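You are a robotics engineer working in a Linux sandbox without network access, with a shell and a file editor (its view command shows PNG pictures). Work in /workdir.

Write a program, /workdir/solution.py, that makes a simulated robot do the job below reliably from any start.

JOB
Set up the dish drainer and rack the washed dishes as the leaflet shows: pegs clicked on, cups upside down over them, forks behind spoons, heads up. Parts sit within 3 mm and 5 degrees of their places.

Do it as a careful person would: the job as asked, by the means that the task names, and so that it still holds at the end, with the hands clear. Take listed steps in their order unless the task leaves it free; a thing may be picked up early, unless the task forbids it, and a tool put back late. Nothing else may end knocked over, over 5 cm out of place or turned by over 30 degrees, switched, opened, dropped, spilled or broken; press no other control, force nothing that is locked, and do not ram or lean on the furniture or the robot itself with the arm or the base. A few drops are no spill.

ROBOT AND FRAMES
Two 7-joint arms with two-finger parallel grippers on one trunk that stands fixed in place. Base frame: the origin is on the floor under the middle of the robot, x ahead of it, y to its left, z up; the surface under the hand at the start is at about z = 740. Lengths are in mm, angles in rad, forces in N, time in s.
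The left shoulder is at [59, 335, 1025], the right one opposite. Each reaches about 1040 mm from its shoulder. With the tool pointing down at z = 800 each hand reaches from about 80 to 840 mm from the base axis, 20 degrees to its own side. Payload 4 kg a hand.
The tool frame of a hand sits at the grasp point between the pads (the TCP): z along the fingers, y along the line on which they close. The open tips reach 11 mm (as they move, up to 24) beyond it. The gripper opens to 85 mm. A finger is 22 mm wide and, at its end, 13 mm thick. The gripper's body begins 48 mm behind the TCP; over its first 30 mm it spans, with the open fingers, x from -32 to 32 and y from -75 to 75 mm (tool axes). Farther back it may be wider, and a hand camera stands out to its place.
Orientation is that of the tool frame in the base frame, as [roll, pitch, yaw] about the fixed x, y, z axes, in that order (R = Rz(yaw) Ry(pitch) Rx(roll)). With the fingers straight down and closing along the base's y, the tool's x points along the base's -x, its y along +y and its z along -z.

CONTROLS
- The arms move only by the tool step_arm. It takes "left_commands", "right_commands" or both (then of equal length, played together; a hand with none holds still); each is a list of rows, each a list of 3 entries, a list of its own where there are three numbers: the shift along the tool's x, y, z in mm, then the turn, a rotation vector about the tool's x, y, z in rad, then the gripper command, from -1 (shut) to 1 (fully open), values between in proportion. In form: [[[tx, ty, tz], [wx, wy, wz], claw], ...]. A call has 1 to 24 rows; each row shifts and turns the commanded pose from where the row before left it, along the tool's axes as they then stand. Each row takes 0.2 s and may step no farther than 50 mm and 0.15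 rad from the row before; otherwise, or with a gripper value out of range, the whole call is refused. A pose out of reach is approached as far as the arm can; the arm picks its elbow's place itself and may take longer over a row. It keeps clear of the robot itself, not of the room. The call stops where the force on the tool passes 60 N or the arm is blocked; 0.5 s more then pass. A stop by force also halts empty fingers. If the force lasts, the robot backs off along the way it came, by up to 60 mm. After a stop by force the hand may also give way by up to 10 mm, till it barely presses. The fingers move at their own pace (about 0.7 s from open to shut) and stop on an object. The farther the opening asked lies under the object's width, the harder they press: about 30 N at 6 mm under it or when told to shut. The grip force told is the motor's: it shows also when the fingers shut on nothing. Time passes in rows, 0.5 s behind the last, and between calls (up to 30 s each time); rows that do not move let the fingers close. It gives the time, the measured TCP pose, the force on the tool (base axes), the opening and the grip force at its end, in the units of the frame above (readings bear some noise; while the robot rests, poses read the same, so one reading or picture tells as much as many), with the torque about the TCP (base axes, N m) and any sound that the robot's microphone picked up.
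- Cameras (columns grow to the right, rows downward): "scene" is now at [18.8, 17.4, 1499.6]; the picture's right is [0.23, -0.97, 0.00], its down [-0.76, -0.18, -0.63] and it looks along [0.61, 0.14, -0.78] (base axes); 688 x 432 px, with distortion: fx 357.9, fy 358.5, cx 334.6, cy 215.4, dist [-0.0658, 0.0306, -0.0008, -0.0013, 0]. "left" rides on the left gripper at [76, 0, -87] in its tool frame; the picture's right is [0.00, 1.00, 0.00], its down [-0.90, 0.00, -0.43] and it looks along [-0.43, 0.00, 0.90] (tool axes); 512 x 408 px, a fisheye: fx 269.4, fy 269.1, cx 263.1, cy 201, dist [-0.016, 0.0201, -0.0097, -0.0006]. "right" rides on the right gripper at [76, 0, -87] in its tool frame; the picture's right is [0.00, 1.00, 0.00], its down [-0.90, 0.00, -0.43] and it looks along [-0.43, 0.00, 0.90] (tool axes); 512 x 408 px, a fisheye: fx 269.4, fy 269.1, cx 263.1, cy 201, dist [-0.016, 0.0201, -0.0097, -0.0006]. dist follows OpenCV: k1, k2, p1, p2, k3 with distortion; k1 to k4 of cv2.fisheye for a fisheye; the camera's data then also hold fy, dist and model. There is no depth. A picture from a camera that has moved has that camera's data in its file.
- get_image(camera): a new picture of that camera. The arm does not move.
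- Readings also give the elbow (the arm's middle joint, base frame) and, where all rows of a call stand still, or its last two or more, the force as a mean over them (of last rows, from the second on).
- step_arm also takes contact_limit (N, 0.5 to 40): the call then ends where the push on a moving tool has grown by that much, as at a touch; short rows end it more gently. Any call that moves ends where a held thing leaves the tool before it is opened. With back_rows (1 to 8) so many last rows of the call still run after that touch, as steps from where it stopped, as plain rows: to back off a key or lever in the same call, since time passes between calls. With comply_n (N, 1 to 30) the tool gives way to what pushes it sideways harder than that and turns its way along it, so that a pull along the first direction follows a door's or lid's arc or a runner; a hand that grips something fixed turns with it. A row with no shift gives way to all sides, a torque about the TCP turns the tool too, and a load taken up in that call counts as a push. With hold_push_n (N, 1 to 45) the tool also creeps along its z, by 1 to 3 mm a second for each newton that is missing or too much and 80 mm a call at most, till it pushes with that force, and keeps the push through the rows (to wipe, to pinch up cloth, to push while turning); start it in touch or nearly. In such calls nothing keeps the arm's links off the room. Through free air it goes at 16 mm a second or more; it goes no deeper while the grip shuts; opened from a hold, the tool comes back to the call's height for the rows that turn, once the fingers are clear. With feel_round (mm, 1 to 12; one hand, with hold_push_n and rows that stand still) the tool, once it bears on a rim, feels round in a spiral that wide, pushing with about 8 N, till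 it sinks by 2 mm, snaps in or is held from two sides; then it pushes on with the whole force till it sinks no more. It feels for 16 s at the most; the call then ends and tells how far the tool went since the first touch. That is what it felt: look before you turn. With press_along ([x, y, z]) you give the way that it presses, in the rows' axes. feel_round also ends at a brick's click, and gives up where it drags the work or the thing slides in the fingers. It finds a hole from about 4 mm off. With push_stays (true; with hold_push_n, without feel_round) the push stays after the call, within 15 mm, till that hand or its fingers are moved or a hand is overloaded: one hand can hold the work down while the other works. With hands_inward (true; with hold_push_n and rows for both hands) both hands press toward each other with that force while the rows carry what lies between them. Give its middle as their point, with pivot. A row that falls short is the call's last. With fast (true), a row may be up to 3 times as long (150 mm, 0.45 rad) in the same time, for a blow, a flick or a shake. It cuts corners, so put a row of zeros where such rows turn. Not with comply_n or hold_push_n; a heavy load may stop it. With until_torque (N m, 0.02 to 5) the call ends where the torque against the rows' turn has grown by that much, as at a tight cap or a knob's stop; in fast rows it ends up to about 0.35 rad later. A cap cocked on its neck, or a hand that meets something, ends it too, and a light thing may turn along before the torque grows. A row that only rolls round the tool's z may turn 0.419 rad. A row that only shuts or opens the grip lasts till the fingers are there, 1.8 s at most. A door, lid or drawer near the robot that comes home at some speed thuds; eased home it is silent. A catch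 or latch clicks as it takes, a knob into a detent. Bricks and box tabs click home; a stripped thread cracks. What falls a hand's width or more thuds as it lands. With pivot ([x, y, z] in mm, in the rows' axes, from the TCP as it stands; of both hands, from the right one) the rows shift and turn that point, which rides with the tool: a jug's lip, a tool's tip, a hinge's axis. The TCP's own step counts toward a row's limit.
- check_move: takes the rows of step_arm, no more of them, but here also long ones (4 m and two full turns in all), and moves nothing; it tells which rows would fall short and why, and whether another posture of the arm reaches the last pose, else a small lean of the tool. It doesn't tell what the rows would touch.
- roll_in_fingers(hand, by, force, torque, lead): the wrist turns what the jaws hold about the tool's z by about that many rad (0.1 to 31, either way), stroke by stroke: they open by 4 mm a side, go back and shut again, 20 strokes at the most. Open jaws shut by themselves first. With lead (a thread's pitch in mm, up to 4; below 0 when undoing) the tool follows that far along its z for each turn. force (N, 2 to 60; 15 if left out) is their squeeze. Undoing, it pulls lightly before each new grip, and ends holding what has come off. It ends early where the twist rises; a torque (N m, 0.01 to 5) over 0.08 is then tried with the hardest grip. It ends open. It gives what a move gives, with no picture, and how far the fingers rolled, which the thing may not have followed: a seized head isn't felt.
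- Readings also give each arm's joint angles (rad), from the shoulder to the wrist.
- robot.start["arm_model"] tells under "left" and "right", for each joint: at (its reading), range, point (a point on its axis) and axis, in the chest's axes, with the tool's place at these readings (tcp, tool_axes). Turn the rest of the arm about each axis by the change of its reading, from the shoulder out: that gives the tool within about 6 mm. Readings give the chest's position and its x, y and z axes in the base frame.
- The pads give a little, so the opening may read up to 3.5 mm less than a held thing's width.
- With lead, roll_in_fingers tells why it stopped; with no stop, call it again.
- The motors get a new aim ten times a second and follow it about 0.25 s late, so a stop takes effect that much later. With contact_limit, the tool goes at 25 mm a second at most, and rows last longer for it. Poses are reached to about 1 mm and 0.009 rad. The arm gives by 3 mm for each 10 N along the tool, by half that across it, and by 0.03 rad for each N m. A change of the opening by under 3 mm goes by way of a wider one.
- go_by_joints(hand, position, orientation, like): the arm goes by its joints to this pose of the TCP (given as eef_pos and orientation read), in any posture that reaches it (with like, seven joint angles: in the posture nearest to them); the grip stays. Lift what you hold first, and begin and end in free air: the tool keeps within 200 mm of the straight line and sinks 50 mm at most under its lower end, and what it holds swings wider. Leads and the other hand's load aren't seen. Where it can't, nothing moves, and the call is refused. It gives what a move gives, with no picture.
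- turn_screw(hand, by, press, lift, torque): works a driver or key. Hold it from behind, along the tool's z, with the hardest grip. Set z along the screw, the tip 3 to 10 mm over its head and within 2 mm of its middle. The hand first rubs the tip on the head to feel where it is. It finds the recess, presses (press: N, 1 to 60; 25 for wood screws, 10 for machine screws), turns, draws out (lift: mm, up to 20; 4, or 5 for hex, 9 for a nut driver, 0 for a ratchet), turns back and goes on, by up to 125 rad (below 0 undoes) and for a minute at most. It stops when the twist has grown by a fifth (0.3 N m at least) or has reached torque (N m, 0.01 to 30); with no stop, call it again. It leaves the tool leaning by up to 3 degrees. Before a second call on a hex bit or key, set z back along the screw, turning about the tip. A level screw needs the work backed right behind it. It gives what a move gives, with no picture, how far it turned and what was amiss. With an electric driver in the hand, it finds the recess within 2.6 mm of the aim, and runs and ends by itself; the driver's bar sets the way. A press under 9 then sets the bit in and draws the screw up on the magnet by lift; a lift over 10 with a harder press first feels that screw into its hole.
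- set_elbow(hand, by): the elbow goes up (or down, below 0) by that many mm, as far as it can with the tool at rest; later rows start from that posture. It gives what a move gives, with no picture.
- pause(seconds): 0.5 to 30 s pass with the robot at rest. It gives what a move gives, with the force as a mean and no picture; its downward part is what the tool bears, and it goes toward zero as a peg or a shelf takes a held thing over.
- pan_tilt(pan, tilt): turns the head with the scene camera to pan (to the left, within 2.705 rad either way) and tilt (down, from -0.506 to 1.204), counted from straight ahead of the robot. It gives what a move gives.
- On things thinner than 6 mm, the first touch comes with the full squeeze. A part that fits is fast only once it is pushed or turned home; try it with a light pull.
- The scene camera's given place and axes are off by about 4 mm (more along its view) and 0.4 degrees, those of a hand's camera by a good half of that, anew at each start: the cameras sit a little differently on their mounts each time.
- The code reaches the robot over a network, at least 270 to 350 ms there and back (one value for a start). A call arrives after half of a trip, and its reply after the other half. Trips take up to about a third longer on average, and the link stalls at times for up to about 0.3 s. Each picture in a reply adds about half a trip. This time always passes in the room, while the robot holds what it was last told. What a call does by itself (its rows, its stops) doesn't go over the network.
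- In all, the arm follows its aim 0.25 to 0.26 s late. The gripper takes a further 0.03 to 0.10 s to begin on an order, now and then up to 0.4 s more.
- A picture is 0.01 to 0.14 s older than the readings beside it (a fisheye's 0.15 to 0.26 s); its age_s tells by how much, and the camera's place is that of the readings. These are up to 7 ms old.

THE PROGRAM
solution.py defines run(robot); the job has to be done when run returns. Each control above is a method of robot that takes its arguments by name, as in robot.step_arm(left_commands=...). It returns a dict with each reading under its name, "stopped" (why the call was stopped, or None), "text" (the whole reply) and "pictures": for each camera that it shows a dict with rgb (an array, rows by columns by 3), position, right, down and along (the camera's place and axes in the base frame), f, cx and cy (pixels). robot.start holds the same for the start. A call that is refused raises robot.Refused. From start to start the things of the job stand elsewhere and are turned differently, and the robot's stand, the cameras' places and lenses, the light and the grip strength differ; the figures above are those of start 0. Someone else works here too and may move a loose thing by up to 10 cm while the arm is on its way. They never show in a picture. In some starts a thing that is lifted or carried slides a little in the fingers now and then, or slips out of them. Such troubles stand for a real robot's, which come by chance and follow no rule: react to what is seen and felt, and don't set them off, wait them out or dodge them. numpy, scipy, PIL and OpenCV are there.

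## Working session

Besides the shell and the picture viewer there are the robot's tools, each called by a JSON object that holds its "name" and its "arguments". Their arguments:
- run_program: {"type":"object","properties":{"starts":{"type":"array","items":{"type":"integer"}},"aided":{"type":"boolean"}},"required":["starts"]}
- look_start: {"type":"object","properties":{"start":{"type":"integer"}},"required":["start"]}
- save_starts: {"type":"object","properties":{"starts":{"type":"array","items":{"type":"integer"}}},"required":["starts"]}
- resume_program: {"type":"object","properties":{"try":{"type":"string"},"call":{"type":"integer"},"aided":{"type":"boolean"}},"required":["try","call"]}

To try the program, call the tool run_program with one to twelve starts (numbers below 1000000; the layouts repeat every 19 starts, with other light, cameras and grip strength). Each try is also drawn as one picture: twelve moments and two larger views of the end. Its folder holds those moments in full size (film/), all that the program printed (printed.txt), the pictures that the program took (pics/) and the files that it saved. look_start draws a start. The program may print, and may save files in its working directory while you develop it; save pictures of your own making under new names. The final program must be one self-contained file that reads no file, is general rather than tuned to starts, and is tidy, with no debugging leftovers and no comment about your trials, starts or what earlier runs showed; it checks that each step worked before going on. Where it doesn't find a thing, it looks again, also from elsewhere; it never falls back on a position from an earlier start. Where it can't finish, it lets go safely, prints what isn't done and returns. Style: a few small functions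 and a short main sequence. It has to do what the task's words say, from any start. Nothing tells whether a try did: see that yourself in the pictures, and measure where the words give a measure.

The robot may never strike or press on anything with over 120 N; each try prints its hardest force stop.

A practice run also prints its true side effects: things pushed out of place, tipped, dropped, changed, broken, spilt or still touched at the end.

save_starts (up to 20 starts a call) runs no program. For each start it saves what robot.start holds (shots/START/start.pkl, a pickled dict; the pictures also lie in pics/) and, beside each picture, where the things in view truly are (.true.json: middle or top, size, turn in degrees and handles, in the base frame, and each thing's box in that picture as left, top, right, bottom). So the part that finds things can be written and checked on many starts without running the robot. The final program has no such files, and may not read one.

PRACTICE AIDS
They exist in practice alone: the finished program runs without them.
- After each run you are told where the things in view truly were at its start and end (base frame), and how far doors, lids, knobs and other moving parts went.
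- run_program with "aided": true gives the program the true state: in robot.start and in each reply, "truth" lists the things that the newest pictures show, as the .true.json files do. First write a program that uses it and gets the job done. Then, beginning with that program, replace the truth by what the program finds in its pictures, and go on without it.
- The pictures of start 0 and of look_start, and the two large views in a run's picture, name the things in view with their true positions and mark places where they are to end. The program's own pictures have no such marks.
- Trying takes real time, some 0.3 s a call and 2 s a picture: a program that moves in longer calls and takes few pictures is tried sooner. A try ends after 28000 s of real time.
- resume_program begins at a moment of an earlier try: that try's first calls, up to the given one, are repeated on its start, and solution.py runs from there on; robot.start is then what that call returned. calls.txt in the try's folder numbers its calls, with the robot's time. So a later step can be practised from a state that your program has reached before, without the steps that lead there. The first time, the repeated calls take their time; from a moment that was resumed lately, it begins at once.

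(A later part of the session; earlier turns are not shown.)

```bash
cd /workdir; cat src/a_geometry.py src/b_models.py
```

```text
"""Sets up the dish drainer and racks the dishes in the order of the leaflet.

Every thing is a small geometric model. The head camera finds the models on the table, the
hand cameras fit them exactly (on the table, in the fingers and in their places), and a planner
picks grasps that are in reach and clear of the other things. Lengths are in mm, angles in degrees
(joints in rad), poses are 4 x 4 matrices in the base frame.
"""
import contextlib
import functools
import itertools
from dataclasses import dataclass, field

import cv2
import numpy as np
from scipy.optimize import least_squares
from scipy.spatial import ConvexHull
from scipy.spatial.transform import Rotation

TABLE = 740.0
inv = np.linalg.inv
norm = np.linalg.norm


class Trouble(Exception):
    """A step did not go as planned."""


# ---------------------------------------------------------------- poses

def shift(x=0.0, y=0.0, z=0.0):
    pose = np.eye(4)
    pose[:3, 3] = x, y, z
    return pose


def twist(vector):
    """The pose of a shift (first three entries) and a rotation vector in degrees (last three)."""
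    pose = shift(*vector[:3])
    pose[:3, :3] = cv2.Rodrigues(np.radians(np.array(vector[3:], float)))[0]
    return pose


def untwist(pose):
    return np.r_[pose[:3, 3], Rotation.from_matrix(pose[:3, :3]).as_rotvec(degrees=True)]


def turn(x=0.0, y=0.0, z=0.0):
    return twist([0, 0, 0, x, y, z])


def moved(pose, points):
    return np.asarray(points, float) @ pose[:3, :3].T + pose[:3, 3]


def gap(first, second):
    """Distance and angle between two poses."""
    vector = untwist(inv(first) @ second)
    return norm(vector[:3]), norm(vector[3:])


def between(first, second, share):
    return first @ twist(share * untwist(inv(first) @ second))


def heading(pose):
    return np.degrees(np.arctan2(-pose[0, 1], pose[1, 1]))


def ramp(values, low, high):
    return np.clip((values - low) / (high - low), 0, 1)


# ---------------------------------------------------------------- shapes

def box(xs, ys, zs):
    return np.array(list(itertools.product(xs, ys, zs)), float)


def ring(radius, z, x=0.0, y=0.0, count=24):
    angles = np.linspace(0, 2 * np.pi, count, endpoint=False)
    return np.c_[x + radius * np.cos(angles), y + radius * np.sin(angles), np.full(count, z)]


def cone(r0, z0, r1, z1, x=0.0, y=0.0):
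    count = 8 if max(r0, r1) < 6 else 20
    return np.r_[ring(r0, z0, x, y, count), ring(r1, z1, x, y, count)]


def loop(points):
    return list(zip(points, np.roll(points, -1, axis=0)))


def rectangle(xs, ys, z):
    return loop([(xs[0], ys[0], z), (xs[1], ys[0], z), (xs[1], ys[1], z), (xs[0], ys[1], z)])


def box_edges(xs, ys, zs):
    uprights = [((x, y, zs[0]), (x, y, zs[1])) for x in xs for y in ys]
    return rectangle(xs, ys, zs[0]) + rectangle(xs, ys, zs[1]) + uprights


class Shape:
    """Convex solids, with what a camera sees of them: straight lines, the flanks of upright cones
    (r0, z0, r1, z1, x, y), and level rims (radius, z, normals) that show where just one normal faces the eye."""

    def __init__(self, solids, lines=(), flanks=(), rims=()):
        self.solids = [np.asarray(solid, float) for solid in solids]
        self.hulls = [ConvexHull(solid) for solid in self.solids]
        self.planes = [np.unique(hull.equations.round(5), axis=0) for hull in self.hulls]
        self.lines = np.array(lines, float).reshape(-1, 2, 3)
        self.flanks, self.rims = flanks, rims
        self.corners = np.concatenate(self.solids)
        self.low, self.high = self.corners.min(0), self.corners.max(0)
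        self.middle = (self.low + self.high) / 2
        self.radius = norm(self.corners - self.middle, axis=1).max()

    def skin(self):
        """Points all over the surface."""
        points = []
        for hull in self.hulls:
            spacing = np.clip(hull.area ** 0.5 / 12, 5, 18)
            for a, b, c in hull.points[hull.simplices]:
                steps = int(max(norm(b - a), norm(c - a), norm(c - b)) / spacing) + 1
                i, j = np.triu_indices(steps + 1)
                points.append(a + np.outer(i, b - a) / steps + np.outer(steps - j, c - a) / steps)
        points = np.concatenate(points)
        return points[np.unique((points / 4).round(), axis=0, return_index=True)[1]]

    def distance(self, points, limit=60.0):
        """The least distance of the points from the solids (negative inside), at most limit."""
        points = points[((points > self.low - limit) & (points < self.high + limit)).all(1)]
        if len(points) == 0:
            return limit
        return min(limit, *((points @ p[:, :3].T + p[:, 3]).max(1).min() for p in self.planes))

    def hides(self, points, eye, margin):
        """Which of the points lie behind a solid, grown by margin, as seen from the eye."""
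        hidden = np.zeros(len(points), bool)
        for planes in self.planes:
            height = points @ planes[:, :3].T + planes[:, 3] - margin
            rate = (eye - points) @ planes[:, :3].T + 1e-9
            enter = np.where(rate < 0, -height / rate, 0).max(1).clip(0)
            leave = np.where(rate > 0, -height / rate, 1).min(1).clip(None, 0.85)
            hidden |= enter < leave
        return hidden

    def edges(self, eye, spacing):
        """Points on the edges that show from the eye, and the edges' directions there."""
        lines = list(self.lines)
        for r0, z0, r1, z1, x, y in self.flanks:
            slope = (r1 - r0) / (z1 - z0)
            cosine = (r0 + slope * (eye[2] - z0)) / max(np.hypot(eye[0] - x, eye[1] - y), 1e-6)
            for side in (-1, 1) if abs(cosine) < 1 else ():
                angle = np.arctan2(eye[1] - y, eye[0] - x) + side * np.arccos(cosine)
                out = np.array([np.cos(angle), np.sin(angle), 0])
                lines.append([(x, y, z0) + r0 * out, (x, y, z1) + r1 * out])
        for radius, z, normals in self.rims:
            circle = ring(radius, z, count=72)
            facing = np.c_[circle[:, :2] @ eye[:2] / radius - radius, eye[2] - circle[:, 2]] @ np.transpose(normals) > 0
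            lines += list(itertools.compress(loop(circle), facing.sum(1) == 1))
        lines = np.array(lines)
        spans = lines[:, 1] - lines[:, 0]
        lengths = norm(spans, axis=1)
        marks = np.arange(spacing / 2, lengths.sum(), spacing)
        index = np.searchsorted(lengths.cumsum(), marks)
        directions = spans[index] / lengths[index, None]
        points = lines[index, 1] - directions * (lengths.cumsum()[index] - marks)[:, None]
        shown = ~self.hides(points, eye, -0.4)
        return points[shown], directions[shown]


# ---------------------------------------------------------------- the things
# The drainer's frame has its origin on the table under its middle, x to the back and y to the left.

FLOOR = 8.0
STUDS = [(-66.0, y) for y in (120, 40, -40, -120)]
STUD_TOP = 17.0
RACK_PLACE = shift(48, 74, FLOOR)
HOLDER_PLACE = shift(48, -86, FLOOR)
DOWELS = [(x, y) for x in (-32, 32) for y in (-64, -32, 0, 32, 64)]
CELLS = [(x, y) for x in (13.75, -13.75) for y in (34.3, 0, -34.3)]


def walls(xs, ys, top, thick=3):
    return ([box((x - thick * (x == xs[1]), x + thick * (x == xs[0])), ys, (0, top)) for x in xs]
            + [box(xs, (y - thick * (y == ys[1]), y + thick * (y == ys[0])), (0, top)) for y in ys])


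def drainer_shape():
    rim = [((x, -153, 18), (x, 153, 18)) for x in (-110, 110)]
    rim += [((-98, y, 18), (98, y, 18)) for y in (-165, 165)]
    studs = [line for x, y in STUDS for line in loop(ring(4, STUD_TOP, x, y))]
    solids = [box((-110, 110), (-165, 165), (0, FLOOR))] + walls((-110, 110), (-165, 165), 18)
    solids += walls((14.6, 81.4), (-143.6, -28.4), 23) + walls((7, 89), (-1, 149), 12)
    solids += [cone(4, FLOOR, 4, STUD_TOP, x, y) for x, y in STUDS]
    return Shape(solids, rim + studs + rectangle((14.6, 81.4), (-143.6, -28.4), 23))


def leaflet_shape():
    outline = loop([(0, -210, 4), (0, 210, 4), (153, 210, 264), (153, -210, 264)])
    return Shape([np.r_[box((0, 170), (-210, 210), (0,)), box((153, 170), (-210, 210), (264,))]], outline)


def rack_shape():
    bars = [((x - 6, x + 6), (-72, 72), (0, 12)) for x in (-32, 32)]
    bars += [((-26, 26), (y - 6, y + 6), (0, 12)) for y in (-66, 66)]
    dowels = [(2.5, 12, 2.5, 76, x, y) for x, y in DOWELS]
    lines = rectangle((-38, 38), (-72, 72), 12) + rectangle((-26, 26), (-60, 60), 12)
    return Shape([box(*bar) for bar in bars] + [cone(*dowel) for dowel in dowels], lines, dowels)


def holder_shape():
    outside = (-29, 29), (-53, 53), (0, 78)
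    mouths = [line for x, y in CELLS for line in rectangle((x - 12.3, x + 12.3), (y - 15.7, y + 15.7), 78)]
    return Shape([box(*outside)], box_edges(*outside) + mouths)


def round_shape(profile, circles=()):
    """A turned shape from its profile of (radius, height); the circles show as edges besides its outline."""
    flanks = [(*low, *high, 0, 0) for low, high in zip(profile, profile[1:])]
    normals = [(0, -1)] + [(z1 - z0, r0 - r1) for r0, z0, r1, z1, _, _ in flanks] + [(0, 1)]
    rims = [(*corner, normals[i:i + 2]) for i, corner in enumerate(profile)]
    lines = [line for circle in circles for line in loop(ring(*circle, count=72))]
    return Shape([cone(*flank) for flank in flanks], lines, flanks, rims)


def cutlery_shape(head, outline):
    """The handle's end is the origin; z runs up to the head and y across the width."""
    handle = (-4, 4), (-5.7, 5.7), (0, 93)
    neck = [((0, y, 95), (0, y, 113)) for y in (-3, 3)]
    slab = np.r_[[(x, y, z) for x in (-1.5, 1.5) for _, y, z in head]]
    solids = [box(*handle), box((-1.5, 1.5), (-3, 3), (93, 114)), slab]
    return Shape(solids, box_edges(*handle) + neck + outline)


def fork_shape():
    sides = [[(0, s * 3, 113.5), (0, s * 10.5, 120.5), (0, s * 10.5, 128), (0, s * 9.3, 155)] for s in (-1, 1)]
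    outline = [line for side in sides for line in zip(side, side[1:])]
    outline += [((0, y + s * 1.4, 129), (0, y + s * 0.7, 155)) for y in (-2.9, 2.9) for s in (-1, 1)]
    return cutlery_shape(sides[0] + sides[1], outline)


def spoon_shape():
    bowl = [(0, 13 * y, 134.5 + 20.5 * z) for y, z, _ in ring(1, 0)]
    return cutlery_shape(bowl, loop(bowl))


def plate_shape():
    inner, outer = ring(49, 12.5, count=16), ring(64.5, 20, count=16)
    sectors = np.stack([inner, outer, np.roll(inner, 1, 0), np.roll(outer, 1, 0)], 1)
    solids = [cone(40, 0, 49, 14)] + [np.r_[sector, sector + (0, 0, 1.5)] for sector in sectors]
    return Shape(solids, rims=[(61.6, 21.6, [(-1, 1)]), (63, 23, [(1, -1)]), (63.6, 19.5, [(1, -2.5)])])


@dataclass(eq=False)
class Kind:
    """A sort of thing. Stances are the ways it stands ready, mishaps the ways it may lie after a fall;
    each is a pose over the table with the range of headings to look for."""
    name: str
    count: int
    colour: str
    shape: Shape
    stances: list
    mishaps: list = field(default_factory=list)


UPRIGHT = np.eye(4)
ROUND, HALF_TURN, FULL_TURN = (0, 1), (-90, 90), (-180, 180)
FLAT = shift(-77.5, 0, 4) @ turn(y=90)
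ON_REST = shift(z=14) @ FLAT
DRAINER = Kind('drainer', 1, 'grey', drainer_shape(), [(UPRIGHT, (-48, 49))])
LEAFLET = Kind('leaflet', 1, 'pale', leaflet_shape(), [])
PLATE = Kind('plate', 4, 'white', plate_shape(), [(UPRIGHT, ROUND)])
CUP = Kind('cup', 4, 'blue', round_shape([(22.3, 0), (28.9, 71.7)], [(26, 72)]),
           [(UPRIGHT, ROUND), (shift(z=72) @ turn(x=180), ROUND)], [(shift(-36, 0, 22) @ turn(y=84.8), FULL_TURN)])
HOLDER = Kind('cutlery holder', 1, 'pale', holder_shape(), [(UPRIGHT, HALF_TURN)])
FORK = Kind('fork', 3, 'pale', fork_shape(), [(ON_REST, (-45, 46))], [(FLAT, FULL_TURN)])
SPOON = Kind('spoon', 3, 'pale', spoon_shape(), FORK.stances, FORK.mishaps)
PEG = Kind('peg', 4, 'pale', round_shape([(11, 0), (10.3, 11), (8.4, 12), (6.4, 52), (5.3, 55.5)]),
           [(UPRIGHT, ROUND)], [(shift(-27, 0, 11.5) @ turn(y=96), FULL_TURN)])
RACK = Kind('plate rack', 1, 'beech', rack_shape(), [(UPRIGHT, HALF_TURN)])


@dataclass(eq=False)
class Thing:
    kind: Kind
    pose: np.ndarray
    placed: bool = False
    grain: float = np.inf

    @property
    def middle(self):
        return moved(self.pose, self.kind.shape.middle)


def finger_tip(opening):
    """How far the finger tips reach beyond the TCP."""
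    return np.sqrt(57.15 ** 2 - (opening / 2 - 5.5) ** 2) - 33.0


@functools.lru_cache(maxsize=None)
def hand_shape(opening):
    """The gripper with its camera and wrist in the tool frame, for an opening in whole mm."""
    tip, half = finger_tip(opening), opening / 2
    knuckle = np.interp(opening, [0, 40, 85], [55, 60, 61]), np.interp(opening, [0, 40, 85], [-63, -73, -87])
    solids = [np.r_[box((-20, 20), (-13, 13), (-48,)), box((-32, 32), (-41, 41), (-78, -95))],
              cone(38, -150, 38, -95), cone(42, -310, 42, -150), box((-57, -35), (-18, 18), (-120, -81)),
              box((35, 98), (-18, 18), (-117, -89)), box((30, 83), (-48, 48), (-173, -147))]
    for side in (-1, 1):
        def plate(width, *corners):
            return [(x, side * y, z) for x in (-width, width) for y, z in corners]
        solids += [plate(11, (half, tip), (half + 7, tip), (half + 12, tip - 6), (half + 12, tip - 38),
                         (half, tip - 38)),
                   plate(17, (half + 2, tip - 38), (half + 14, tip - 38), (half + 29, tip - 46), (half + 31, tip - 54),
                         (knuckle[0] + 7, knuckle[1]), (knuckle[0], knuckle[1] - 7), (8, -80))]
    return Shape(solids)
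```

```bash
cd /workdir; cat src/c_vision.py src/d_arm.py
```

```text
# ---------------------------------------------------------------- seeing

PLANAR = np.array([1, 1, 0, 0, 0, 1])
WORK_AREA = np.mgrid[150:1101:20, -700:801:20, 740:741].reshape(3, -1).T.astype(float)


def sample(image, pixels):
    pixels = np.asarray(pixels, np.float32)
    return cv2.remap(image, pixels[..., 0], pixels[..., 1], cv2.INTER_LINEAR, borderMode=cv2.BORDER_REPLICATE)


class Picture:
    """A camera's picture with its pose; hand is the (shape, pose) of the gripper that blocks its view."""

    def __init__(self, data, pose=None, hand=None):
        self.data, self.hand = data, hand
        self.pose = shift(*data['position']) if pose is None else pose
        if pose is None:
            self.pose[:3, :3] = np.transpose([data['right'], data['down'], data['along']])
        self.size = np.array(data['rgb'].shape[1::-1])
        rgb = cv2.GaussianBlur(data['rgb'].astype(np.float32), (0, 0), 0.7) + 4
        red, green, blue = rgb.transpose(2, 0, 1)
        light = rgb.mean(2)
        warm, yellow = np.log(red / blue), np.log(green / np.sqrt(red * blue))
        wood = self.wood_colour(np.dstack([warm, yellow, light]))
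        self.cool, self.yellow, self.light = wood[0] - warm, yellow - wood[1], light / wood[2]
        self.level = cv2.GaussianBlur(light, (0, 0), 3) + 20
        whiteness = np.maximum(np.minimum(red, blue), 0.65 * wood[2])
        self.channels = np.dstack([light, light * self.cool, light * self.yellow.clip(-0.01), whiteness])

    def wood_colour(self, colours):
        pixels = self.project(WORK_AREA[(np.abs(WORK_AREA[:, :2] - (620, 50)) < (300, 480)).all(1)])
        seen = sample(colours, pixels[self.inside(pixels)][None])[0] if self.inside(pixels).any() else colours[0]
        wood = seen[(seen[:, 0] > 0.4) & (seen[:, 2] > 40)]
        return np.median(wood, axis=0) if len(wood) > 15 else np.array([0.58, 0.05, 110])

    @property
    def eye(self):
        return self.pose[:3, 3]

    def project(self, points, pose=None):
        x, y, z = np.moveaxis(moved(inv(self.pose if pose is None else pose), points), -1, 0)
        k = self.data['dist']
        if self.data['model'] == 'fisheye':
            radius = np.hypot(x, y) + 1e-9
            angle = np.arctan2(radius, z)
            scale = angle * np.polyval([k[3], k[2], k[1], k[0], 1], np.minimum(angle * angle, 1.7)) / radius
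            u, v = x * scale, y * scale
        else:
            x, y = x / np.maximum(z, 1), y / np.maximum(z, 1)
            square = np.minimum(x * x + y * y, 2.5)
            scale = np.polyval([k[4], k[1], k[0], 1], square)
            u = x * scale + 2 * k[2] * x * y + k[3] * (square + 2 * x * x)
            v = y * scale + 2 * k[3] * x * y + k[2] * (square + 2 * y * y)
        return np.stack([u * self.data['f'] + self.data['cx'], v * self.data['fy'] + self.data['cy']], -1)

    def point_at(self, pixel, near):
        """The point at the height of near that shows at the pixel."""
        point = np.array(near, float)
        for _ in range(3):
            at, *steps = self.project(point + [[0, 0, 0], [1, 0, 0], [0, 1, 0]])
            point[:2] += np.linalg.lstsq((steps - at).T, pixel - at, rcond=None)[0]
        return point

    def inside(self, pixels, border=4):
        within = ((pixels > border) & (pixels < self.size - 1 - border)).all(-1)
        if self.data['model'] == 'fisheye':
            within &= norm(pixels - (self.data['cx'], self.data['cy']), axis=-1) < 0.98 * self.data['f']
        return within

    def pixel_size(self, point):
        return norm(point - self.eye) / self.data['f']

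    def colour_map(self, colour):
        """How well each pixel, from 0 to 1, has the colour of a kind of thing."""
        if colour == 'beech':
            return ramp(self.yellow, 0.006, 0.022)
        foreign = ramp(self.cool, 0.12, 0.3)
        grey = ramp(self.cool, 0.6, 0.65) * ramp(-self.light, -1.6, -1.35)
        return {'foreign': foreign,
                'grey': grey * ramp(-self.cool, -0.9, -0.8) * ramp(self.light, 0.3, 0.5),
                'pale': foreign * (1 - grey) * ramp(self.light, 0.4, 0.6) * ramp(-self.cool, -0.9, -0.75),
                'white': foreign * ramp(self.light, 1.0, 1.4),
                'blue': np.maximum(ramp(self.cool, 0.75, 0.9), 0.8 * foreign * ramp(-self.light, -1.0, -0.8))
                * ramp(self.light, 0.25, 0.4)}[colour]

    @functools.lru_cache(maxsize=4)
    def contrast(self, colour):
        """The channels in which the edges of a thing of that colour stand out."""
        return self.channels * np.float32({'beech': [1, 0.7, 9, 0], 'white': [0, 0, 0, 1.3]}.get(colour, [0.7, 1, 0, 0]))

    @functools.lru_cache(maxsize=4)
    def gradients(self, colour):
        smooth = cv2.GaussianBlur(self.contrast(colour), (0, 0), 1.2)
        dy, dx = (part / self.level[..., None] for part in np.gradient(smooth, axis=(0, 1)))
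        return np.dstack([(dx * dx).sum(2), 2 * (dx * dy).sum(2), (dy * dy).sum(2)])

    def silhouette(self, shape, pose):
        mask = np.zeros(self.size[::-1], np.uint8)
        pixels = (self.project(moved(pose, shape.corners)).clip(-2000, 2000) * 16).astype(np.int32)
        for solid in np.split(pixels, np.cumsum([len(solid) for solid in shape.solids])[:-1]):
            cv2.fillConvexPoly(mask, cv2.convexHull(solid), 1, shift=4)
        return mask

    def outline(self, shape, pose, others=(), spacing=2.5):
        """The model's edge points in view, their normals in the picture, and the share that is in view."""
        size = self.pixel_size(moved(pose, shape.middle))
        points, directions = shape.edges(moved(inv(pose), self.eye), spacing * size)
        points, directions = moved(pose, points), directions @ pose[:3, :3].T
        pixels = self.project(points)
        shown = self.inside(pixels)
        for other, where in [(thing.kind.shape, thing.pose) for thing in others]:
            towards, to_other = moved(pose, shape.middle) - self.eye, moved(where, other.middle) - self.eye
            nearest = towards * np.clip(to_other @ towards / (towards @ towards), 0, 1)
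            if norm(to_other - nearest) < other.radius + shape.radius:
                shown &= ~other.hides(moved(inv(where), points), moved(inv(where), self.eye), -0.4)
        if self.hand:
            shown &= ~self.hand[0].hides(moved(inv(self.hand[1]), points), moved(inv(self.hand[1]), self.eye), 1.5)
        tangents = self.project(points + directions) - pixels
        shown &= norm(tangents, axis=1) * size > 0.2
        normals = tangents[:, ::-1] * (1, -1) / (norm(tangents, axis=1, keepdims=True) + 1e-9)
        return points[shown], normals[shown], shown.mean() if len(shown) else 0.0

    def nearest_edges(self, pixels, normals, colour, reach):
        """How far along its normal each pixel lies from an edge, and how distinct that edge is."""
        steps = np.arange(-reach - 1, reach + 1.1, 0.5)
        profile = sample(self.contrast(colour), pixels[:, None] + steps[:, None] * normals[:, None])
        slope = norm(profile[:, 2:] - profile[:, :-2], axis=2) / sample(self.level, pixels[:, None])
        left, centre, right = slope[:, :-2], slope[:, 1:-1], slope[:, 2:]
        merit = np.sqrt(centre) * ((centre >= left) & (centre >= right)) * np.exp(-(steps[2:-2] / reach) ** 2)
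        best = np.arange(len(pixels)), merit.argmax(1)
        fine = 0.25 * (left - right)[best] / np.minimum((left + right - 2 * centre)[best], -1e-6)
        return steps[2:-2][best[1]] + fine.clip(-0.5, 0.5), ramp(centre[best], 0.025, 0.07) * (merit[best] > 0)


@dataclass
class Fit:
    pose: np.ndarray
    match: float
    in_view: float


def nudged(pose, frame, vector):
    return frame @ twist(vector) @ inv(frame) @ pose


def search(picture, kind, start, frame, spans, others):
    """The pose on a grid around start (spans along and about the frame's axes) that lies best on edges."""
    points, normals, _ = picture.outline(kind.shape, start, others, 4)
    if len(points) < 8:
        return start
    keep = np.linspace(0, len(points) - 1, min(len(points), 140)).astype(int)
    local, (nx, ny) = moved(inv(frame), points[keep]), normals[keep].T
    step = 2.2 * picture.pixel_size(points.mean(0))
    steps = np.r_[[step] * 3, [np.degrees(step / norm(local, axis=1).mean())] * 3]
    axes = [np.linspace(-span, span, 2 * int(min(span / size + 0.6, 14)) + 1) if span > size / 2 else [0.0]
            for span, size in zip(spans, steps)]
    offsets = np.array(list(itertools.product(*axes[:3])))
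    best = -1, None
    for angles in itertools.product(*axes[3:]):
        pixels = picture.project(moved(frame, moved(turn(*angles), local) + offsets[:, None]))
        tensor = sample(picture.gradients(kind.colour), pixels)
        slope = np.sqrt((tensor * np.c_[nx * nx, nx * ny, ny * ny]).sum(2).clip(0))
        distance = norm(np.c_[offsets, np.tile(angles, (len(offsets), 1))] / np.maximum(spans, 1e-6), axis=1)
        scores = (slope / (slope + 0.06)).mean(1) - 0.015 * distance ** 2
        if scores.max() > best[0]:
            best = scores.max(), np.r_[offsets[scores.argmax()], angles]
    return nudged(start, frame, best[1])


def refine(picture, kind, pose, frame, slack, others):
    """Pulls the model onto the nearest edges; slack tells how freely it moves in each of the frame's axes."""
    total, match, in_view = np.zeros(6), 0.0, 0.0
    for reach in (4, 3, 2, 2, 1.5, 1.5):
        points, normals, in_view = picture.outline(kind.shape, pose, others)
        if len(points) < 8:
            return Fit(pose, 0.0, 0.0)
        pixels = picture.project(points)
        offsets, strength = picture.nearest_edges(pixels, normals, kind.colour, reach)
        match = (strength * ramp(-np.abs(offsets), -1.5, -0.8)).mean()
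        rates = np.transpose([((picture.project(moved(nudged(np.eye(4), frame, 0.1 * axis), points)) - pixels)
                               * normals).sum(1) * 10 for axis in np.eye(6)])
        step = np.zeros(6)
        for _ in range(4):
            weighted = rates.T * strength / (1 + ((offsets - rates @ step) / (0.3 * reach)) ** 2)
            stiffness = 1 / np.maximum(slack, 1e-4) ** 2
            step = np.linalg.solve(weighted @ rates + np.diag(stiffness), weighted @ offsets - stiffness * total)
        total += step
        pose = nudged(pose, frame, step)
    return Fit(pose, match, in_view)


def is_round(kind, pose):
    return kind in (PLATE, CUP, PEG) and abs(pose[2, 2]) > 0.95


def fit_standing(picture, kind, start, others, reach=12, angle=5):
    """Fits a thing that rests on a level surface."""
    frame = shift(*moved(start, kind.shape.middle))
    spans = PLANAR * np.repeat([reach, 0 if is_round(kind, start) else angle], 3)
    return refine(picture, kind, search(picture, kind, start, frame, spans, others), frame, spans, others)


def blobs(picture, kind, stances, wanted, unwanted):
    """Poses at which the kind's silhouette covers wanted pixels, with few unwanted ones round it."""
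    found = []
    for (stance, headings), (x, y) in itertools.product(stances, WORK_AREA[(WORK_AREA[:, :2] % 120 < 20).all(1), :2]):
        middle = moved(stance, kind.shape.middle)
        centre = np.array([x, y, TABLE]) + middle
        half = int(min(80 / picture.pixel_size(centre), 150))
        u, v = picture.project(centre).round().astype(int)
        window = wanted[max(v - half, 0):max(v + half, 0), max(u - half, 0):max(u + half, 0)]
        if window.sum() * picture.pixel_size(centre) ** 2 < 0.3 * kind.shape.radius ** 2:
            continue
        for yaw in np.arange(*headings, np.clip(900 // kind.shape.radius, 6, 20)):
            pose = shift(*centre) @ turn(z=yaw) @ shift(*-middle) @ stance
            scores = cover_scores(picture.silhouette(kind.shape, pose), wanted, unwanted, half)
            peaks = (scores > 0.3) & (scores == cv2.dilate(scores, np.ones((5, 5))))
            found += [(scores[row, column], pose, centre, (column - half, row - half))
                      for row, column in zip(*np.nonzero(peaks))]
    for _, pose, centre, offset in sorted(found, key=lambda item: -item[0]):
        yield shift(*(picture.point_at(picture.project(centre) + offset, centre) - centre)) @ pose


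def cover_scores(mask, wanted, unwanted, half=0):
    """How well the mask covers a blob, for all shifts by up to half pixels."""
    around = cv2.dilate(mask, np.ones((7, 7), np.uint8))
    u, v, width, height = cv2.boundingRect(around)
    if mask.sum() < 12:
        return np.zeros((2 * half + 1, 2 * half + 1), np.float32)
    scores = 0
    for image, kernel, sign in ((wanted, mask, 1), (unwanted, around - mask, -1)):
        kernel = kernel[v:v + height, u:u + width].astype(np.float32)
        patch = cv2.getRectSubPix(image, (width + 2 * half, height + 2 * half), (u + (width - 1) / 2, v + (height - 1) / 2))
        scores = scores + sign * cv2.matchTemplate(patch, kernel / max(kernel.sum(), 1), cv2.TM_CCORR)
    return scores


def overlap(first, second):
    relative = inv(first.pose) @ second.pose
    return first.kind.shape.distance(moved(relative, second.kind.shape.skin)) < -3.5


def missing(group, things):
    return sum(kind.count for kind in group) - sum(thing.kind in group for thing in things)


def find_things(picture, kinds, things, mishaps=False):
    """Adds to things those of the kinds that are missing from it and show in the picture."""
    for group in kinds:
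        colour = group[0].colour
        wanted = picture.colour_map(colour)
        unwanted = picture.colour_map(colour if colour == 'beech' else 'foreign')

        def explain(thing):
            unexplained = 1 - cv2.dilate(picture.silhouette(thing.kind.shape, thing.pose), np.ones((3, 3)))
            unwanted[:] *= unexplained
            if thing.kind is not DRAINER:
                wanted[:] *= unexplained
            elif colour == 'blue':
                wanted[:] *= np.maximum(unexplained, picture.cool > 0.8)

        if not missing(group, things):
            continue
        for thing in things:
            explain(thing)
        lead, tried = group[0], []
        for pose in blobs(picture, lead, lead.stances + lead.mishaps * mishaps, wanted, unwanted):
            if not missing(group, things) or len(tried) > 12 * len(group):
                break
            if any(gap(pose, old)[0] < 12 and gap(pose, old)[1] < 20 for old in tried):
                continue
            if cover_scores(picture.silhouette(lead.shape, pose), wanted, unwanted).item() < 0.3:
                continue
            tried.append(pose)
            fits = [(fit_standing(picture, kind, pose, things, 8, 6), kind) for kind in group]
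            fit, kind = max(fits, key=lambda item: item[0].match)
            thing = Thing(kind, fit.pose)
            if fit.match > 0.5 and fit.in_view > 0.4 and not any(overlap(old, thing) for old in things):
                things.append(thing)
                explain(thing)


def find_leaflet(picture, drainer):
    """The leaflet stands behind the drainer."""
    start = shift(*drainer.pose[:3, 3]) @ shift(210, 40)
    start = search(picture, LEAFLET, start, start, PLANAR * np.repeat([95, 18], 3), [])
    return fit_standing(picture, LEAFLET, start, [], 12, 3)


def stud_spot(picture, point):
    """The middle of the bright stud top that shows near the point, or None."""
    pixel, half = picture.project(point), int(9 / picture.pixel_size(point)) + 2
    for _ in range(2):
        if not picture.inside(pixel, half + 1):
            return None
        u, v = np.mgrid[-half:half + 1, -half:half + 1] + pixel.round().astype(int)[:, None, None]
        patch = picture.data['rgb'][v, u].mean(2)
        floor = np.median(patch)
        if patch.max() < 1.35 * floor:
            return None
        weights = ramp((patch - floor) / (patch.max() - floor), 0.5, 0.8)
        pixel = np.array([np.average(u, weights=weights), np.average(v, weights=weights)])
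    return pixel if patch.min() > 0.45 * floor else None


def stud_spots(picture, drainer):
    """Pairs of a stud's top in the drainer's frame and its pixel."""
    pose = fit_standing(picture, DRAINER, drainer.pose, [], 25, 3).pose
    tops = [np.array([x, y, STUD_TOP]) for x, y in STUDS]
    spots = [(top, stud_spot(picture, moved(pose, top))) for top in tops]
    return [(top, pixel) for top, pixel in spots if pixel is not None]



# ---------------------------------------------------------------- the arms

UPPER_ARM, FOREARM, HAND = 420.8, 314.4, 309.5
JOINT_LOW = np.array([-3.05, -2.19, -3.05, 0.04, -3.05, -2.04, -3.05])
JOINT_HIGH = np.array([3.05, 2.19, 3.05, 2.53, 3.05, 2.04, 3.05])
DOWN = turn(x=180)


def hand_pose(point, azimuth, lean):
    """Fingers down at the point, leaning towards the azimuth, with the camera on that side."""
    return shift(*point) @ turn(z=azimuth) @ turn(y=-lean) @ DOWN


def spin(axis, angles):
    """Rotation matrices about the y (1) or z (2) axis."""
    i, j = (axis + 1) % 3, (axis + 2) % 3
    matrices = np.zeros(np.shape(angles) + (3, 3))
    matrices[..., axis, axis] = 1
    matrices[..., i, i] = matrices[..., j, j] = np.cos(angles)
    matrices[..., j, i], matrices[..., i, j] = np.sin(angles), -np.sin(angles)
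    return matrices


class Arm:
    def __init__(self, robot, side):
        self.robot, self.side = robot, side
        self.outward = 1 if side == 'left' else -1
        self.signs = np.array([-1, 1, 1, 1, 1, 1, 1] if side == 'left' else [1, 1, -1, 1, -1, 1, -1])
        self.shoulder = np.array(robot.start['chest position']) + (60, 330 * self.outward, 0)
        self.bias = np.zeros(3)
        self.claw, self.load, self.held = 1.0, None, None
        self.read(robot.start)
        self.camera = inv(self.pose) @ Picture(robot.start['pictures'][side]).pose

    def read(self, reply):
        self.pose = shift(*(reply[f'{self.side}_eef_pos'] + self.bias))
        self.pose[:3, :3] = Rotation.from_euler('xyz', reply[f'{self.side}_orientation']).as_matrix()
        self.joints = np.array(reply[f'{self.side}_joint angles'])
        self.opening = reply[f'{self.side}_opening']
        self.force = np.array(reply[f'{self.side}_wrist_force'])
        return reply

    @property
    def shape(self):
        return hand_shape(int(np.clip(round(self.opening), 0, 85)))

    def tool_pose(self, joints):
        a = joints * self.signs
        upper = spin(2, a[0]) @ spin(1, a[1]) @ spin(2, a[2])
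        fore = upper @ spin(1, a[3])
        pose = np.eye(4)
        pose[:3, :3] = fore @ spin(2, a[4]) @ spin(1, a[5]) @ spin(2, a[6] + np.pi)
        pose[:3, 3] = self.shoulder + UPPER_ARM * upper[:, 2] + FOREARM * fore[:, 2] + HAND * pose[:3, 2]
        return pose

    def postures(self, pose):
        """Joint angles for the pose, for several places of the elbow and both of the wrist, and their strain."""
        swivel = np.radians(np.arange(-75, 76, 15))
        wrist = pose[:3, 3] - HAND * pose[:3, 2] - self.shoulder
        reach = norm(wrist)
        along = wrist / reach
        up = np.array([0, 0, 1]) - along[2] * along
        aside = (np.outer(np.cos(swivel), up) + np.outer(np.sin(swivel), np.cross(along, up))) / norm(up)
        cosine = np.clip((UPPER_ARM ** 2 + reach ** 2 - FOREARM ** 2) / (2 * UPPER_ARM * reach), -1, 1)
        elbow = cosine * along + np.sqrt(1 - cosine ** 2) * aside
        a = np.zeros((len(swivel), 7))
        a[:, 0], a[:, 1] = np.arctan2(elbow[:, 1], elbow[:, 0]), np.arccos(elbow[:, 2].clip(-1, 1))
        axes = spin(2, a[:, 0]) @ spin(1, a[:, 1])
        fore = np.einsum('nji,nj->ni', axes, wrist - UPPER_ARM * elbow)
        a[:, 2], a[:, 3] = np.arctan2(fore[:, 1], fore[:, 0]), np.arctan2(norm(fore[:, :2], axis=1), fore[:, 2])
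        rest = (axes @ spin(2, a[:, 2]) @ spin(1, a[:, 3])).transpose(0, 2, 1) @ pose[:3, :3]
        a[:, 4], a[:, 5] = np.arctan2(rest[:, 1, 2], rest[:, 0, 2]), np.arccos(rest[:, 2, 2].clip(-1, 1))
        a[:, 6] = np.arctan2(-rest[:, 2, 1], rest[:, 2, 0])
        flipped = a * (1, 1, 1, 1, 1, -1, 1) - np.pi * np.sign(a) * (0, 0, 0, 0, 1, 0, 1)
        joints = np.r_[a, flipped] * self.signs
        margin = np.minimum(joints - JOINT_LOW, JOINT_HIGH - joints)
        strain = (np.tile(swivel, 2) ** 2 + 3 * (ramp(-margin / (.6, .4, .6, .45, .8, .5, .9), -1, 0) ** 2).sum(1)
                  + 4 * ramp(-joints[:, 3], -0.9, -0.2) ** 2 + 2 * ramp(-np.abs(joints[:, 5]), -0.45, 0) ** 2
                  + 2 * ramp(-self.outward * np.arctan2(wrist[1], wrist[0]), 0.5, 1.5))
        return joints, np.where((margin > (.1, .1, .1, .06, .2, .1, .2)).all(1) & (joints[:, 3] > 0.25), strain, np.inf)

    def posture(self, poses, near=None, weight=0.1):
        """The easiest joint angles at the first pose from which the others are reached too, and their strain."""
        options = [self.postures(pose) for pose in poses]
        joints = options[0][0]
        strain = np.max([strain + 100 * (np.abs(other - joints).max(1) > 2) for other, strain in options], axis=0)
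        strain = strain + weight * np.abs(joints - (self.joints if near is None else near)).sum(1)
        return joints[strain.argmin()], strain.min() if strain.min() < 100 else np.inf

    def step(self, rows, **options):
        return self.read(self.robot.step_arm(**{f'{self.side}_commands': rows}, **options))

    def wait(self, count=1, **options):
        return self.step([[[0, 0, 0], [0, 0, 0], self.claw]] * count, **options)

    def glide(self, target, stride=30.0, touch=None):
        """Goes straight to the target; tells whether it was stopped on the way."""
        while True:
            total = untwist(inv(self.pose) @ target)
            count = int(max(norm(total[:3]) / stride, norm(total[3:]) / 6)) + 1
            rows = [[(turn(*-total[3:] * i / count)[:3, :3] @ total[:3] / count).tolist(),
                     np.radians(total[3:] / count).tolist(), self.claw] for i in range(count)]
            rows.append([[0, 0, 0], [0, 0, 0], self.claw])
            stopped = self.step(rows[:24], **({'contact_limit': touch} if touch else {}))['stopped']
            if stopped or len(rows) <= 25:
                return bool(stopped)

    def go(self, target, stride=30.0, within=2.5, touch=None):
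        """Goes straight to the target through free air."""
        for attempt in range(3):
            if self.glide(between(self.pose, target, 0.7) if attempt else target, stride, touch):
                raise Trouble(f'the {self.side} hand was stopped on its way')
            distance, angle = gap(self.pose, target)
            if distance < within and angle < 1:
                return
        if distance > 4 or angle > 2:
            raise Trouble(f'the {self.side} hand fell short')

    def swing(self, pose, joints, splits=2):
        """Goes to the pose by the joints, in shorter parts where the robot finds no way."""
        angles = Rotation.from_matrix(pose[:3, :3]).as_euler('xyz')
        try:
            reply = self.robot.go_by_joints(hand=self.side, position=(pose[:3, 3] - self.bias).tolist(),
                                            orientation=angles.tolist(), like=joints.tolist())
        except self.robot.Refused:
            if not splits:
                raise Trouble(f'the {self.side} arm finds no way')
            halfway = (self.joints + joints) / 2
            self.swing(self.tool_pose(halfway), halfway, splits - 1)
            return self.swing(pose, joints, splits - 1)
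        if self.read(reply)['stopped']:
            raise Trouble(f'the {self.side} arm was stopped: {reply["stopped"]}')

    def jaws(self, opening):
        self.claw = float(np.clip(opening / 42.5 - 1, -1, 1))
        self.wait()

    def look(self):
        data = self.robot.get_image(camera=self.side)['pictures'][self.side]
        return Picture(data, self.pose @ self.camera, (self.shape, self.pose))
```

```bash
cd /workdir; cat src/e_plan.py src/f_scene.py
```

```text
# ---------------------------------------------------------------- planning

BACK_OFF = 45.0
OVERHEAD = 90.0


def clearance(bodies, things, limit=40.0):
    """The least distance of the bodies, each a (shape, pose), from the table and the things."""
    points = np.concatenate([moved(pose, shape.skin) for shape, pose in bodies])
    least = min(limit, points[:, 2].min() - TABLE)
    for thing in things:
        near = ((points - thing.middle) ** 2).sum(1) < (thing.kind.shape.radius + max(least, 0)) ** 2
        if near.any():
            least = min(least, thing.kind.shape.distance(moved(inv(thing.pose), points[near]), max(least, 0.1)))
    return least


def bodies_at(arm, pose):
    return [(arm.shape, pose)] + ([(arm.load.kind.shape, pose @ arm.held)] if arm.load else [])


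def height_of(bodies):
    return min(moved(pose, shape.corners)[:, 2].min() for shape, pose in bodies) - TABLE


def raised(arm, pose, height, give=None):
    """The pose higher up, and nearer to the shoulder (by give at most) where the arm's reach asks for that."""
    wrist = moved(pose, (0, 0, -HAND)) + (0, 0, height) - arm.shoulder
    spread = norm(wrist[:2])
    inward = np.clip(spread - np.sqrt(max(690 ** 2 - wrist[2] ** 2, 0)), 0, give or 0.7 * max(height - 40, 0))
    return shift(*-wrist[:2] / spread * inward, height) @ pose


def route(arm, target, joints, things):
    """Free poses over the hand and over the target, between which the arm can swing by its joints."""
    def lift(pose, near, height):
        top = raised(arm, pose, height)
        top_joints, strain = arm.posture([top], near, 3)
        if strain == np.inf or height_of(bodies_at(arm, top)) < OVERHEAD - 1:
            return None
        room = [clearance(bodies_at(arm, between(pose, top, share)), things) for share in (0, 0.1, 0.3, 0.6, 1)]
        return (top, top_joints) if room[-1] > 25 and min(room) > min(room[0], 8) - 2 else None

    def free(first, last):
        shares = np.linspace(0, 1, int(np.abs(last - first).max() / 0.12) + 3)
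        for share in shares[1:-1]:
            bodies, margin = bodies_at(arm, arm.tool_pose(first + share * (last - first))), 25 * np.sin(np.pi * share)
            if height_of(bodies) < OVERHEAD - 10 or clearance(bodies, things, 50) < 20 + margin:
                return False
        return True

    heights = range(0, 241, 30)
    rises = [lift(arm.pose, arm.joints, height) for height in heights]
    falls = [lift(target, joints, height) for height in heights]
    for i, j in sorted(itertools.product(range(len(heights)), repeat=2), key=sum):
        if rises[i] and falls[j] and free(rises[i][1] if i else arm.joints, falls[j][1]):
            return rises[i][0], *falls[j]
    raise Trouble(f'no free way for the {arm.side} arm')


def travel(arm, target, things, near=None):
    """Takes the hand, with what it holds, over the things to the target, in a posture near the given one."""
    things = [thing for thing in things if thing is not arm.load]
    joints, strain = arm.posture([target]) if near is None else arm.posture([target], near, 3)
    if strain == np.inf:
        raise Trouble(f"out of the {arm.side} arm's reach")
    distance, angle = gap(arm.pose, target)
    if distance < 100 and angle < 25 and np.abs(joints - arm.joints).max() < 0.7:
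        room = [clearance(bodies_at(arm, between(arm.pose, target, share)), things) for share in np.linspace(0, 1, 7)]
        if min(room) > min(room[0], room[-1], 15) - 1:
            return arm.go(target)
    rise, fall, fall_joints = route(arm, target, joints, things)
    if gap(arm.pose, rise)[0] > 1:
        arm.go(rise, within=6)
    arm.swing(fall, fall_joints)
    if gap(fall, target)[0] > 1:
        arm.go(target)


@dataclass(eq=False)
class Grasp:
    """The tool's pose on a thing, the thing's width there, and the openings before and after holding it."""
    pose: np.ndarray
    width: float
    opening: float
    release: float
    cost: float = 0.0


def pinch(frame, inset, width, opening, release, cost=0.0):
    """A grasp with the finger tips inset mm beyond the origin of the frame."""
    return Grasp(frame @ shift(z=inset - finger_tip(width)), width, opening, release, cost)


@functools.lru_cache(maxsize=None)
def grasps_of(kind):
    if kind is RACK:
        return [pinch(hand_pose((-32, 0, 58), 0, lean), 14, 69, 82, 78, abs(lean - 20) / 60) for lean in (10, 20, 30, 40)]
    if kind is HOLDER:
        outside = [pinch(hand_pose((0, -lean / 3, 62), 90, lean), 14, 58, 80, 68, abs(lean) / 40)
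                   for lean in (-30, -15, 0, 15, 30, 45, 55)]
        dividers = [pinch(hand_pose((-13.75, 0, 78), 0, lean) @ shift(x=11 - 10.5 * np.cos(np.radians(lean))),
                          10.5 * np.sin(np.radians(lean)), 38, 54, 50, 3) for lean in (35, 45)]
        return outside + dividers
    if kind is PEG:
        return [pinch(hand_pose((0, 0, 36), 0, lean), 13, 14.5, 32, 26, abs(lean) / 20) for lean in (0, 15, 30)]
    if kind is PLATE:
        return [pinch(hand_pose((-57, 0, 18), 0, 52) @ turn(z=side), 8, 4, 16, 12) for side in (90, -90)]
    if kind is CUP:
        base = [pinch(turn(x=180) @ hand_pose((0, 0, -16), 0, lean), 13, 49, 74, 62, abs(lean - 20) / 30)
                for lean in (0, 15, 30, 45)]
        return base + [pinch(hand_pose((0, 0, 58), 0, lean), 12, 57, 78, 74, lean / 30) for lean in (0, 20)]
    return [pinch(hand_pose((-2, 0, 91), 0, lean), 0, 11.4, 28, 18, abs(lean - 70) / 10) for lean in (65, 70, 75)]


def symmetries(kind):
    return [turn(z=angle) for angle in range(0, 360, 15 if kind in (PLATE, CUP, PEG) else 180)]


@dataclass
class Hold:
    """A way to have the hand at a thing: its pose, the joints there and the cost."""
    pose: np.ndarray = None
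    joints: np.ndarray = None
    cost: float = np.inf


def best_hold(arm, kind, pose, grip, opening, things, lift=70.0, least=0.5):
    """The easiest way to have the hand at grip on a thing at the pose, in reach and clear, also backed off or raised."""
    options = []
    for tool in [pose @ symmetry @ grip for symmetry in symmetries(kind)]:
        wrist = moved(tool, (0, 0, -HAND))
        if norm(wrist - arm.shoulder) < UPPER_ARM + FOREARM and wrist[2] > TABLE + 90:
            path = [tool, tool @ shift(z=-BACK_OFF), raised(arm, tool, lift)]
            options.append((Hold(tool, *arm.posture(path, weight=0.02)), path))
    best = Hold()
    for hold, path in sorted(options, key=lambda option: option[0].cost):
        if hold.cost >= best.cost:
            break
        room = 20.0
        for tool in [path[0]] + [between(path[0], end, share) for end in path[1:] for share in (0.3, 0.6, 1)]:
            room = min(room, clearance([(hand_shape(opening), tool)], things, room))
            if room < least:
                break
        else:
            hold.cost += 16 / (room + 2) - 16 / 22
            best = min(best, hold, key=lambda option: option.cost)
    return best


@dataclass
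class Plan:
    """An arm takes a thing with a grasp. It sets it down at a stop, or hands it over there, or goes to the goal."""
    cost: float = np.inf
    thing: Thing = None
    arm: Arm = None
    grasp: Grasp = None
    stop: np.ndarray = None
    taker: tuple = None


def hand_as_thing(opening, pose):
    return Thing(Kind('hand', 0, '', hand_shape(round(opening)), []), pose)


def costs_at(ways, kind, pose, things, taking):
    """The cost of each way, an (arm, grasp), to take or to leave a thing at the pose; hopeless ways are left out."""
    costs = {(arm, grasp): best_hold(arm, kind, pose, grasp.pose, grasp.opening if taking else grasp.release, things).cost
             + grasp.cost / 2 for arm, grasp in ways}
    return dict(sorted(((way, cost) for way, cost in costs.items() if cost < np.inf), key=lambda item: item[1]))


def direct_plan(thing, picks, puts):
    return min([Plan(picks[way] + puts[way], thing, *way) for way in picks if way in puts] + [Plan()],
               key=lambda plan: plan.cost)


def handover_plan(thing, picks, puts, things):
    best = Plan()
    for (giver, first), (taker, second) in itertools.product(list(picks)[:5], list(puts)[:8]):
        cost = picks[giver, first] + puts[taker, second] + 6
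        if giver is taker or cost >= best.cost or first.pose[:3, 2] @ second.pose[:3, 2] > -0.5:
            continue
        stop = shift(400, 0, TABLE + 300) @ turn(x=90 * taker.outward * np.sign(second.pose[2, 2]))
        give = best_hold(giver, thing.kind, stop, first.pose, first.release, things, 0)
        if give.cost < np.inf:
            others = things + [hand_as_thing(first.release, give.pose)]
            cost += (give.cost + best_hold(taker, thing.kind, stop, second.pose, second.opening, others, 0).cost) / 3
            best = min(best, Plan(cost, thing, giver, first, stop, (taker, second)), key=lambda plan: plan.cost)
    return best


def stopover_plan(thing, picks, puts, things, spots):
    """Sets the thing down on a free spot, from where it can be taken to the goal."""
    best, kind = Plan(), thing.kind
    stance = kind.stances[-1][0]
    free = [spot for spot in sorted(spots, key=lambda spot: norm(spot - (520, 0, TABLE)) + norm(spot - thing.middle) / 2)
            if all(other.kind.shape.distance(moved(inv(other.pose), [spot + (0, 0, 10)]), 200) > kind.shape.radius + 10
                   for other in things)]
    for spot in free[:12]:
        for yaw in range(0, 180, 30) if len(symmetries(kind)) == 2 else (0,):
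            stop = shift(*spot) @ turn(z=yaw) @ stance
            leave = costs_at(list(picks)[:4], kind, stop, things, False)
            take = costs_at(list(puts)[:4], kind, stop, things, True) if leave else {}
            if take:
                first, second = direct_plan(thing, picks, leave), direct_plan(thing, take, puts)
                plan = Plan(first.cost + second.cost + 3, thing, first.arm, first.grasp, stop)
                best = min(best, plan, key=lambda option: option.cost)
        if best.cost < np.inf:
            break
    return best


def plan_for(arms, candidates, goal, things, spots):
    """The easiest way to get one of the candidates to the goal."""
    kind = candidates[0].kind
    ways = list(itertools.product(arms, grasps_of(kind)))
    puts = costs_at(ways, kind, goal, [thing for thing in things if thing not in candidates], False)
    starts = [(thing, costs_at(ways, kind, thing.pose, others, True), others)
              for thing in candidates for others in [[other for other in things if other is not thing]]]
    plans = [direct_plan(thing, picks, puts) for thing, picks, _ in starts]
    if min(plan.cost for plan in plans) > 9:
        plans += [handover_plan(thing, picks, puts, others) for thing, picks, others in starts]
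    if min(plan.cost for plan in plans) > 14:
        plans += [stopover_plan(thing, picks, puts, others, spots) for thing, picks, others in starts]
    best = min(plans, key=lambda plan: plan.cost)
    if best.cost == np.inf:
        raise Trouble(f'no way to get a {kind.name} to its place')
    return best


# ---------------------------------------------------------------- keeping track of the things

GROUPS = [[PLATE], [CUP], [HOLDER], [FORK, SPOON], [PEG], [RACK]]
HEAD_VIEWS = [(0.1, 0.82), (0.45, 0.85), (-0.35, 0.85), (0.1, 0.6), (0.1, 1.1)]


class Scene:
    """The robot and what it knows of the things on the table."""

    def __init__(self, robot):
        self.robot = robot
        self.arms = [Arm(robot, side) for side in ('left', 'right')]
        self.things, self.spots = [], []
        self.head_error = np.eye(4)

    def the(self, kind):
        return next((thing for thing in self.things if thing.kind is kind), None)

    def others(self, *these):
        return [thing for thing in self.things if thing not in these]

    def loose(self):
        return [thing for thing in self.things if not thing.placed and thing not in [arm.load for arm in self.arms]]

    def head_picture(self, pan, tilt):
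        self.robot.pan_tilt(pan=pan, tilt=tilt)
        data = self.robot.get_image(camera='scene')['pictures']['scene']
        return Picture(data, Picture(data).pose @ self.head_error)


def park(scene, *arms):
    for arm in arms:
        pose = hand_pose((200, 560 * arm.outward, TABLE + 340), 45 * arm.outward, 0)
        if gap(arm.pose, pose)[0] > 30:
            travel(arm, pose, scene.things)


def view_of(arm, point, azimuth, lean, distance):
    """A tool pose from which the hand's camera looks at the point; the azimuth counts from the shoulder's view."""
    x, y, _ = point - arm.shoulder
    pose = hand_pose(point, np.degrees(np.arctan2(y, x)) + azimuth, lean)
    return raised(arm, shift(*point - moved(pose @ arm.camera, (0, 0, distance))) @ pose, 0, 150)


def find_drainer(scene):
    for pan, tilt in HEAD_VIEWS:
        picture = scene.head_picture(pan, tilt)
        find_things(picture, [[DRAINER]], scene.things)
        if scene.things:
            drainer = scene.the(DRAINER)
            scene.things.append(Thing(LEAFLET, find_leaflet(picture, drainer).pose, placed=True))
            drainer.placed = True
            return picture
    raise Trouble('the drainer is nowhere to be seen')


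def calibrate(scene, head_picture):
    """Finds how the cameras sit and where the drainer stands, from pictures of its studs."""
    drainer, sightings = scene.the(DRAINER), []
    for number, arm in enumerate(scene.arms):
        for azimuth, lean, distance in ((70, 50, 250), (35, 25, 330), (0, 0, 240), (-70, 55, 250)):
            view = view_of(arm, moved(drainer.pose, (STUDS[0][0], 0, STUD_TOP)), azimuth * arm.outward, lean, distance)
            with contextlib.suppress(Trouble):
                travel(arm, view, scene.things)
                picture = arm.look()
                sightings += [(number, picture, *spot) for spot in stud_spots(picture, drainer)]
        park(scene, arm)

    def misses(x):
        stand, errors = drainer.pose @ twist([x[0], x[1], 0, 0, 0, x[2]]), x[3:].reshape(2, 9)
        pixels = [picture.project(moved(stand, top), shift(*errors[number, 6:]) @ picture.pose @ twist(errors[number, :6]))
                  - pixel for number, picture, top, pixel in sightings]
        return np.r_[np.ravel(pixels), (0.25 * errors / np.repeat([4, 0.4, 1.5], 3)).ravel()]

    result = least_squares(misses, np.zeros(21), loss='soft_l1', f_scale=0.4)
    if len(sightings) < 16 or np.median(np.abs(result.fun)) > 0.6:
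        raise Trouble('the studs do not show clearly')
    drainer.pose = drainer.pose @ twist([*result.x[:2], 0, 0, 0, result.x[2]])
    for arm, error in zip(scene.arms, result.x[3:].reshape(2, 9)):
        arm.camera, arm.bias, arm.pose = arm.camera @ twist(error[:6]), error[6:], shift(*error[6:]) @ arm.pose
    seen = fit_standing(head_picture, DRAINER, drainer.pose, [], 25, 2).pose
    slack = np.array([4, 4, 10, 0.4, 0.4, 0.4])
    start = refine(head_picture, DRAINER, seen, head_picture.pose, slack, []).pose
    scene.head_error = inv(head_picture.pose) @ drainer.pose @ inv(start) @ head_picture.pose
    return result


def review(scene, picture, things):
    """Fits the things anew where the picture shows them well, and forgets those that are gone."""
    for thing in things:
        group = next(group for group in GROUPS if thing.kind in group)
        others, grain = scene.others(thing), picture.pixel_size(thing.middle)
        if picture.outline(thing.kind.shape, thing.pose, others)[2] < 0.55:
            continue
        fits = [(fit_standing(picture, kind, thing.pose, others, 14, 8), kind) for kind in group]
        fit, kind = max(fits, key=lambda item: item[0].match)
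        if fit.match < 0.5:
            scene.things.remove(thing)
        elif grain < 1.5 * thing.grain or gap(thing.pose, fit.pose)[0] > 4 * grain:
            thing.kind, thing.pose, thing.grain = kind, fit.pose, grain


def survey(scene):
    """Looks from one place after another till all things are found."""
    def pictures():
        park(scene, *scene.arms)
        for pan, tilt in HEAD_VIEWS:
            yield scene.head_picture(pan, tilt)
        for arm in scene.arms:
            for x, y in ((-100, 100), (100, 150), (100, 400), (-150, 400)):
                with contextlib.suppress(Trouble):
                    point = moved(scene.the(DRAINER).pose, (x, y * arm.outward, 0))
                    travel(arm, view_of(arm, point, 0, 35, 400), scene.things)
                    yield arm.look()
            park(scene, arm)

    for picture in pictures():
        review(scene, picture, scene.loose())
        for mishaps in (False, False, True):
            find_things(picture, GROUPS, scene.things, mishaps)
        if not any(missing(group, scene.things) for group in GROUPS):
            return


def table_spots(things):
    """Places among the things, which are surely on the table."""
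    hull = ConvexHull([thing.middle[:2] for thing in things]).equations
    return [spot for spot in WORK_AREA if (spot[:2] % 40 < 20).all() and (hull @ (*spot[:2], 1)).max() < -50]
```

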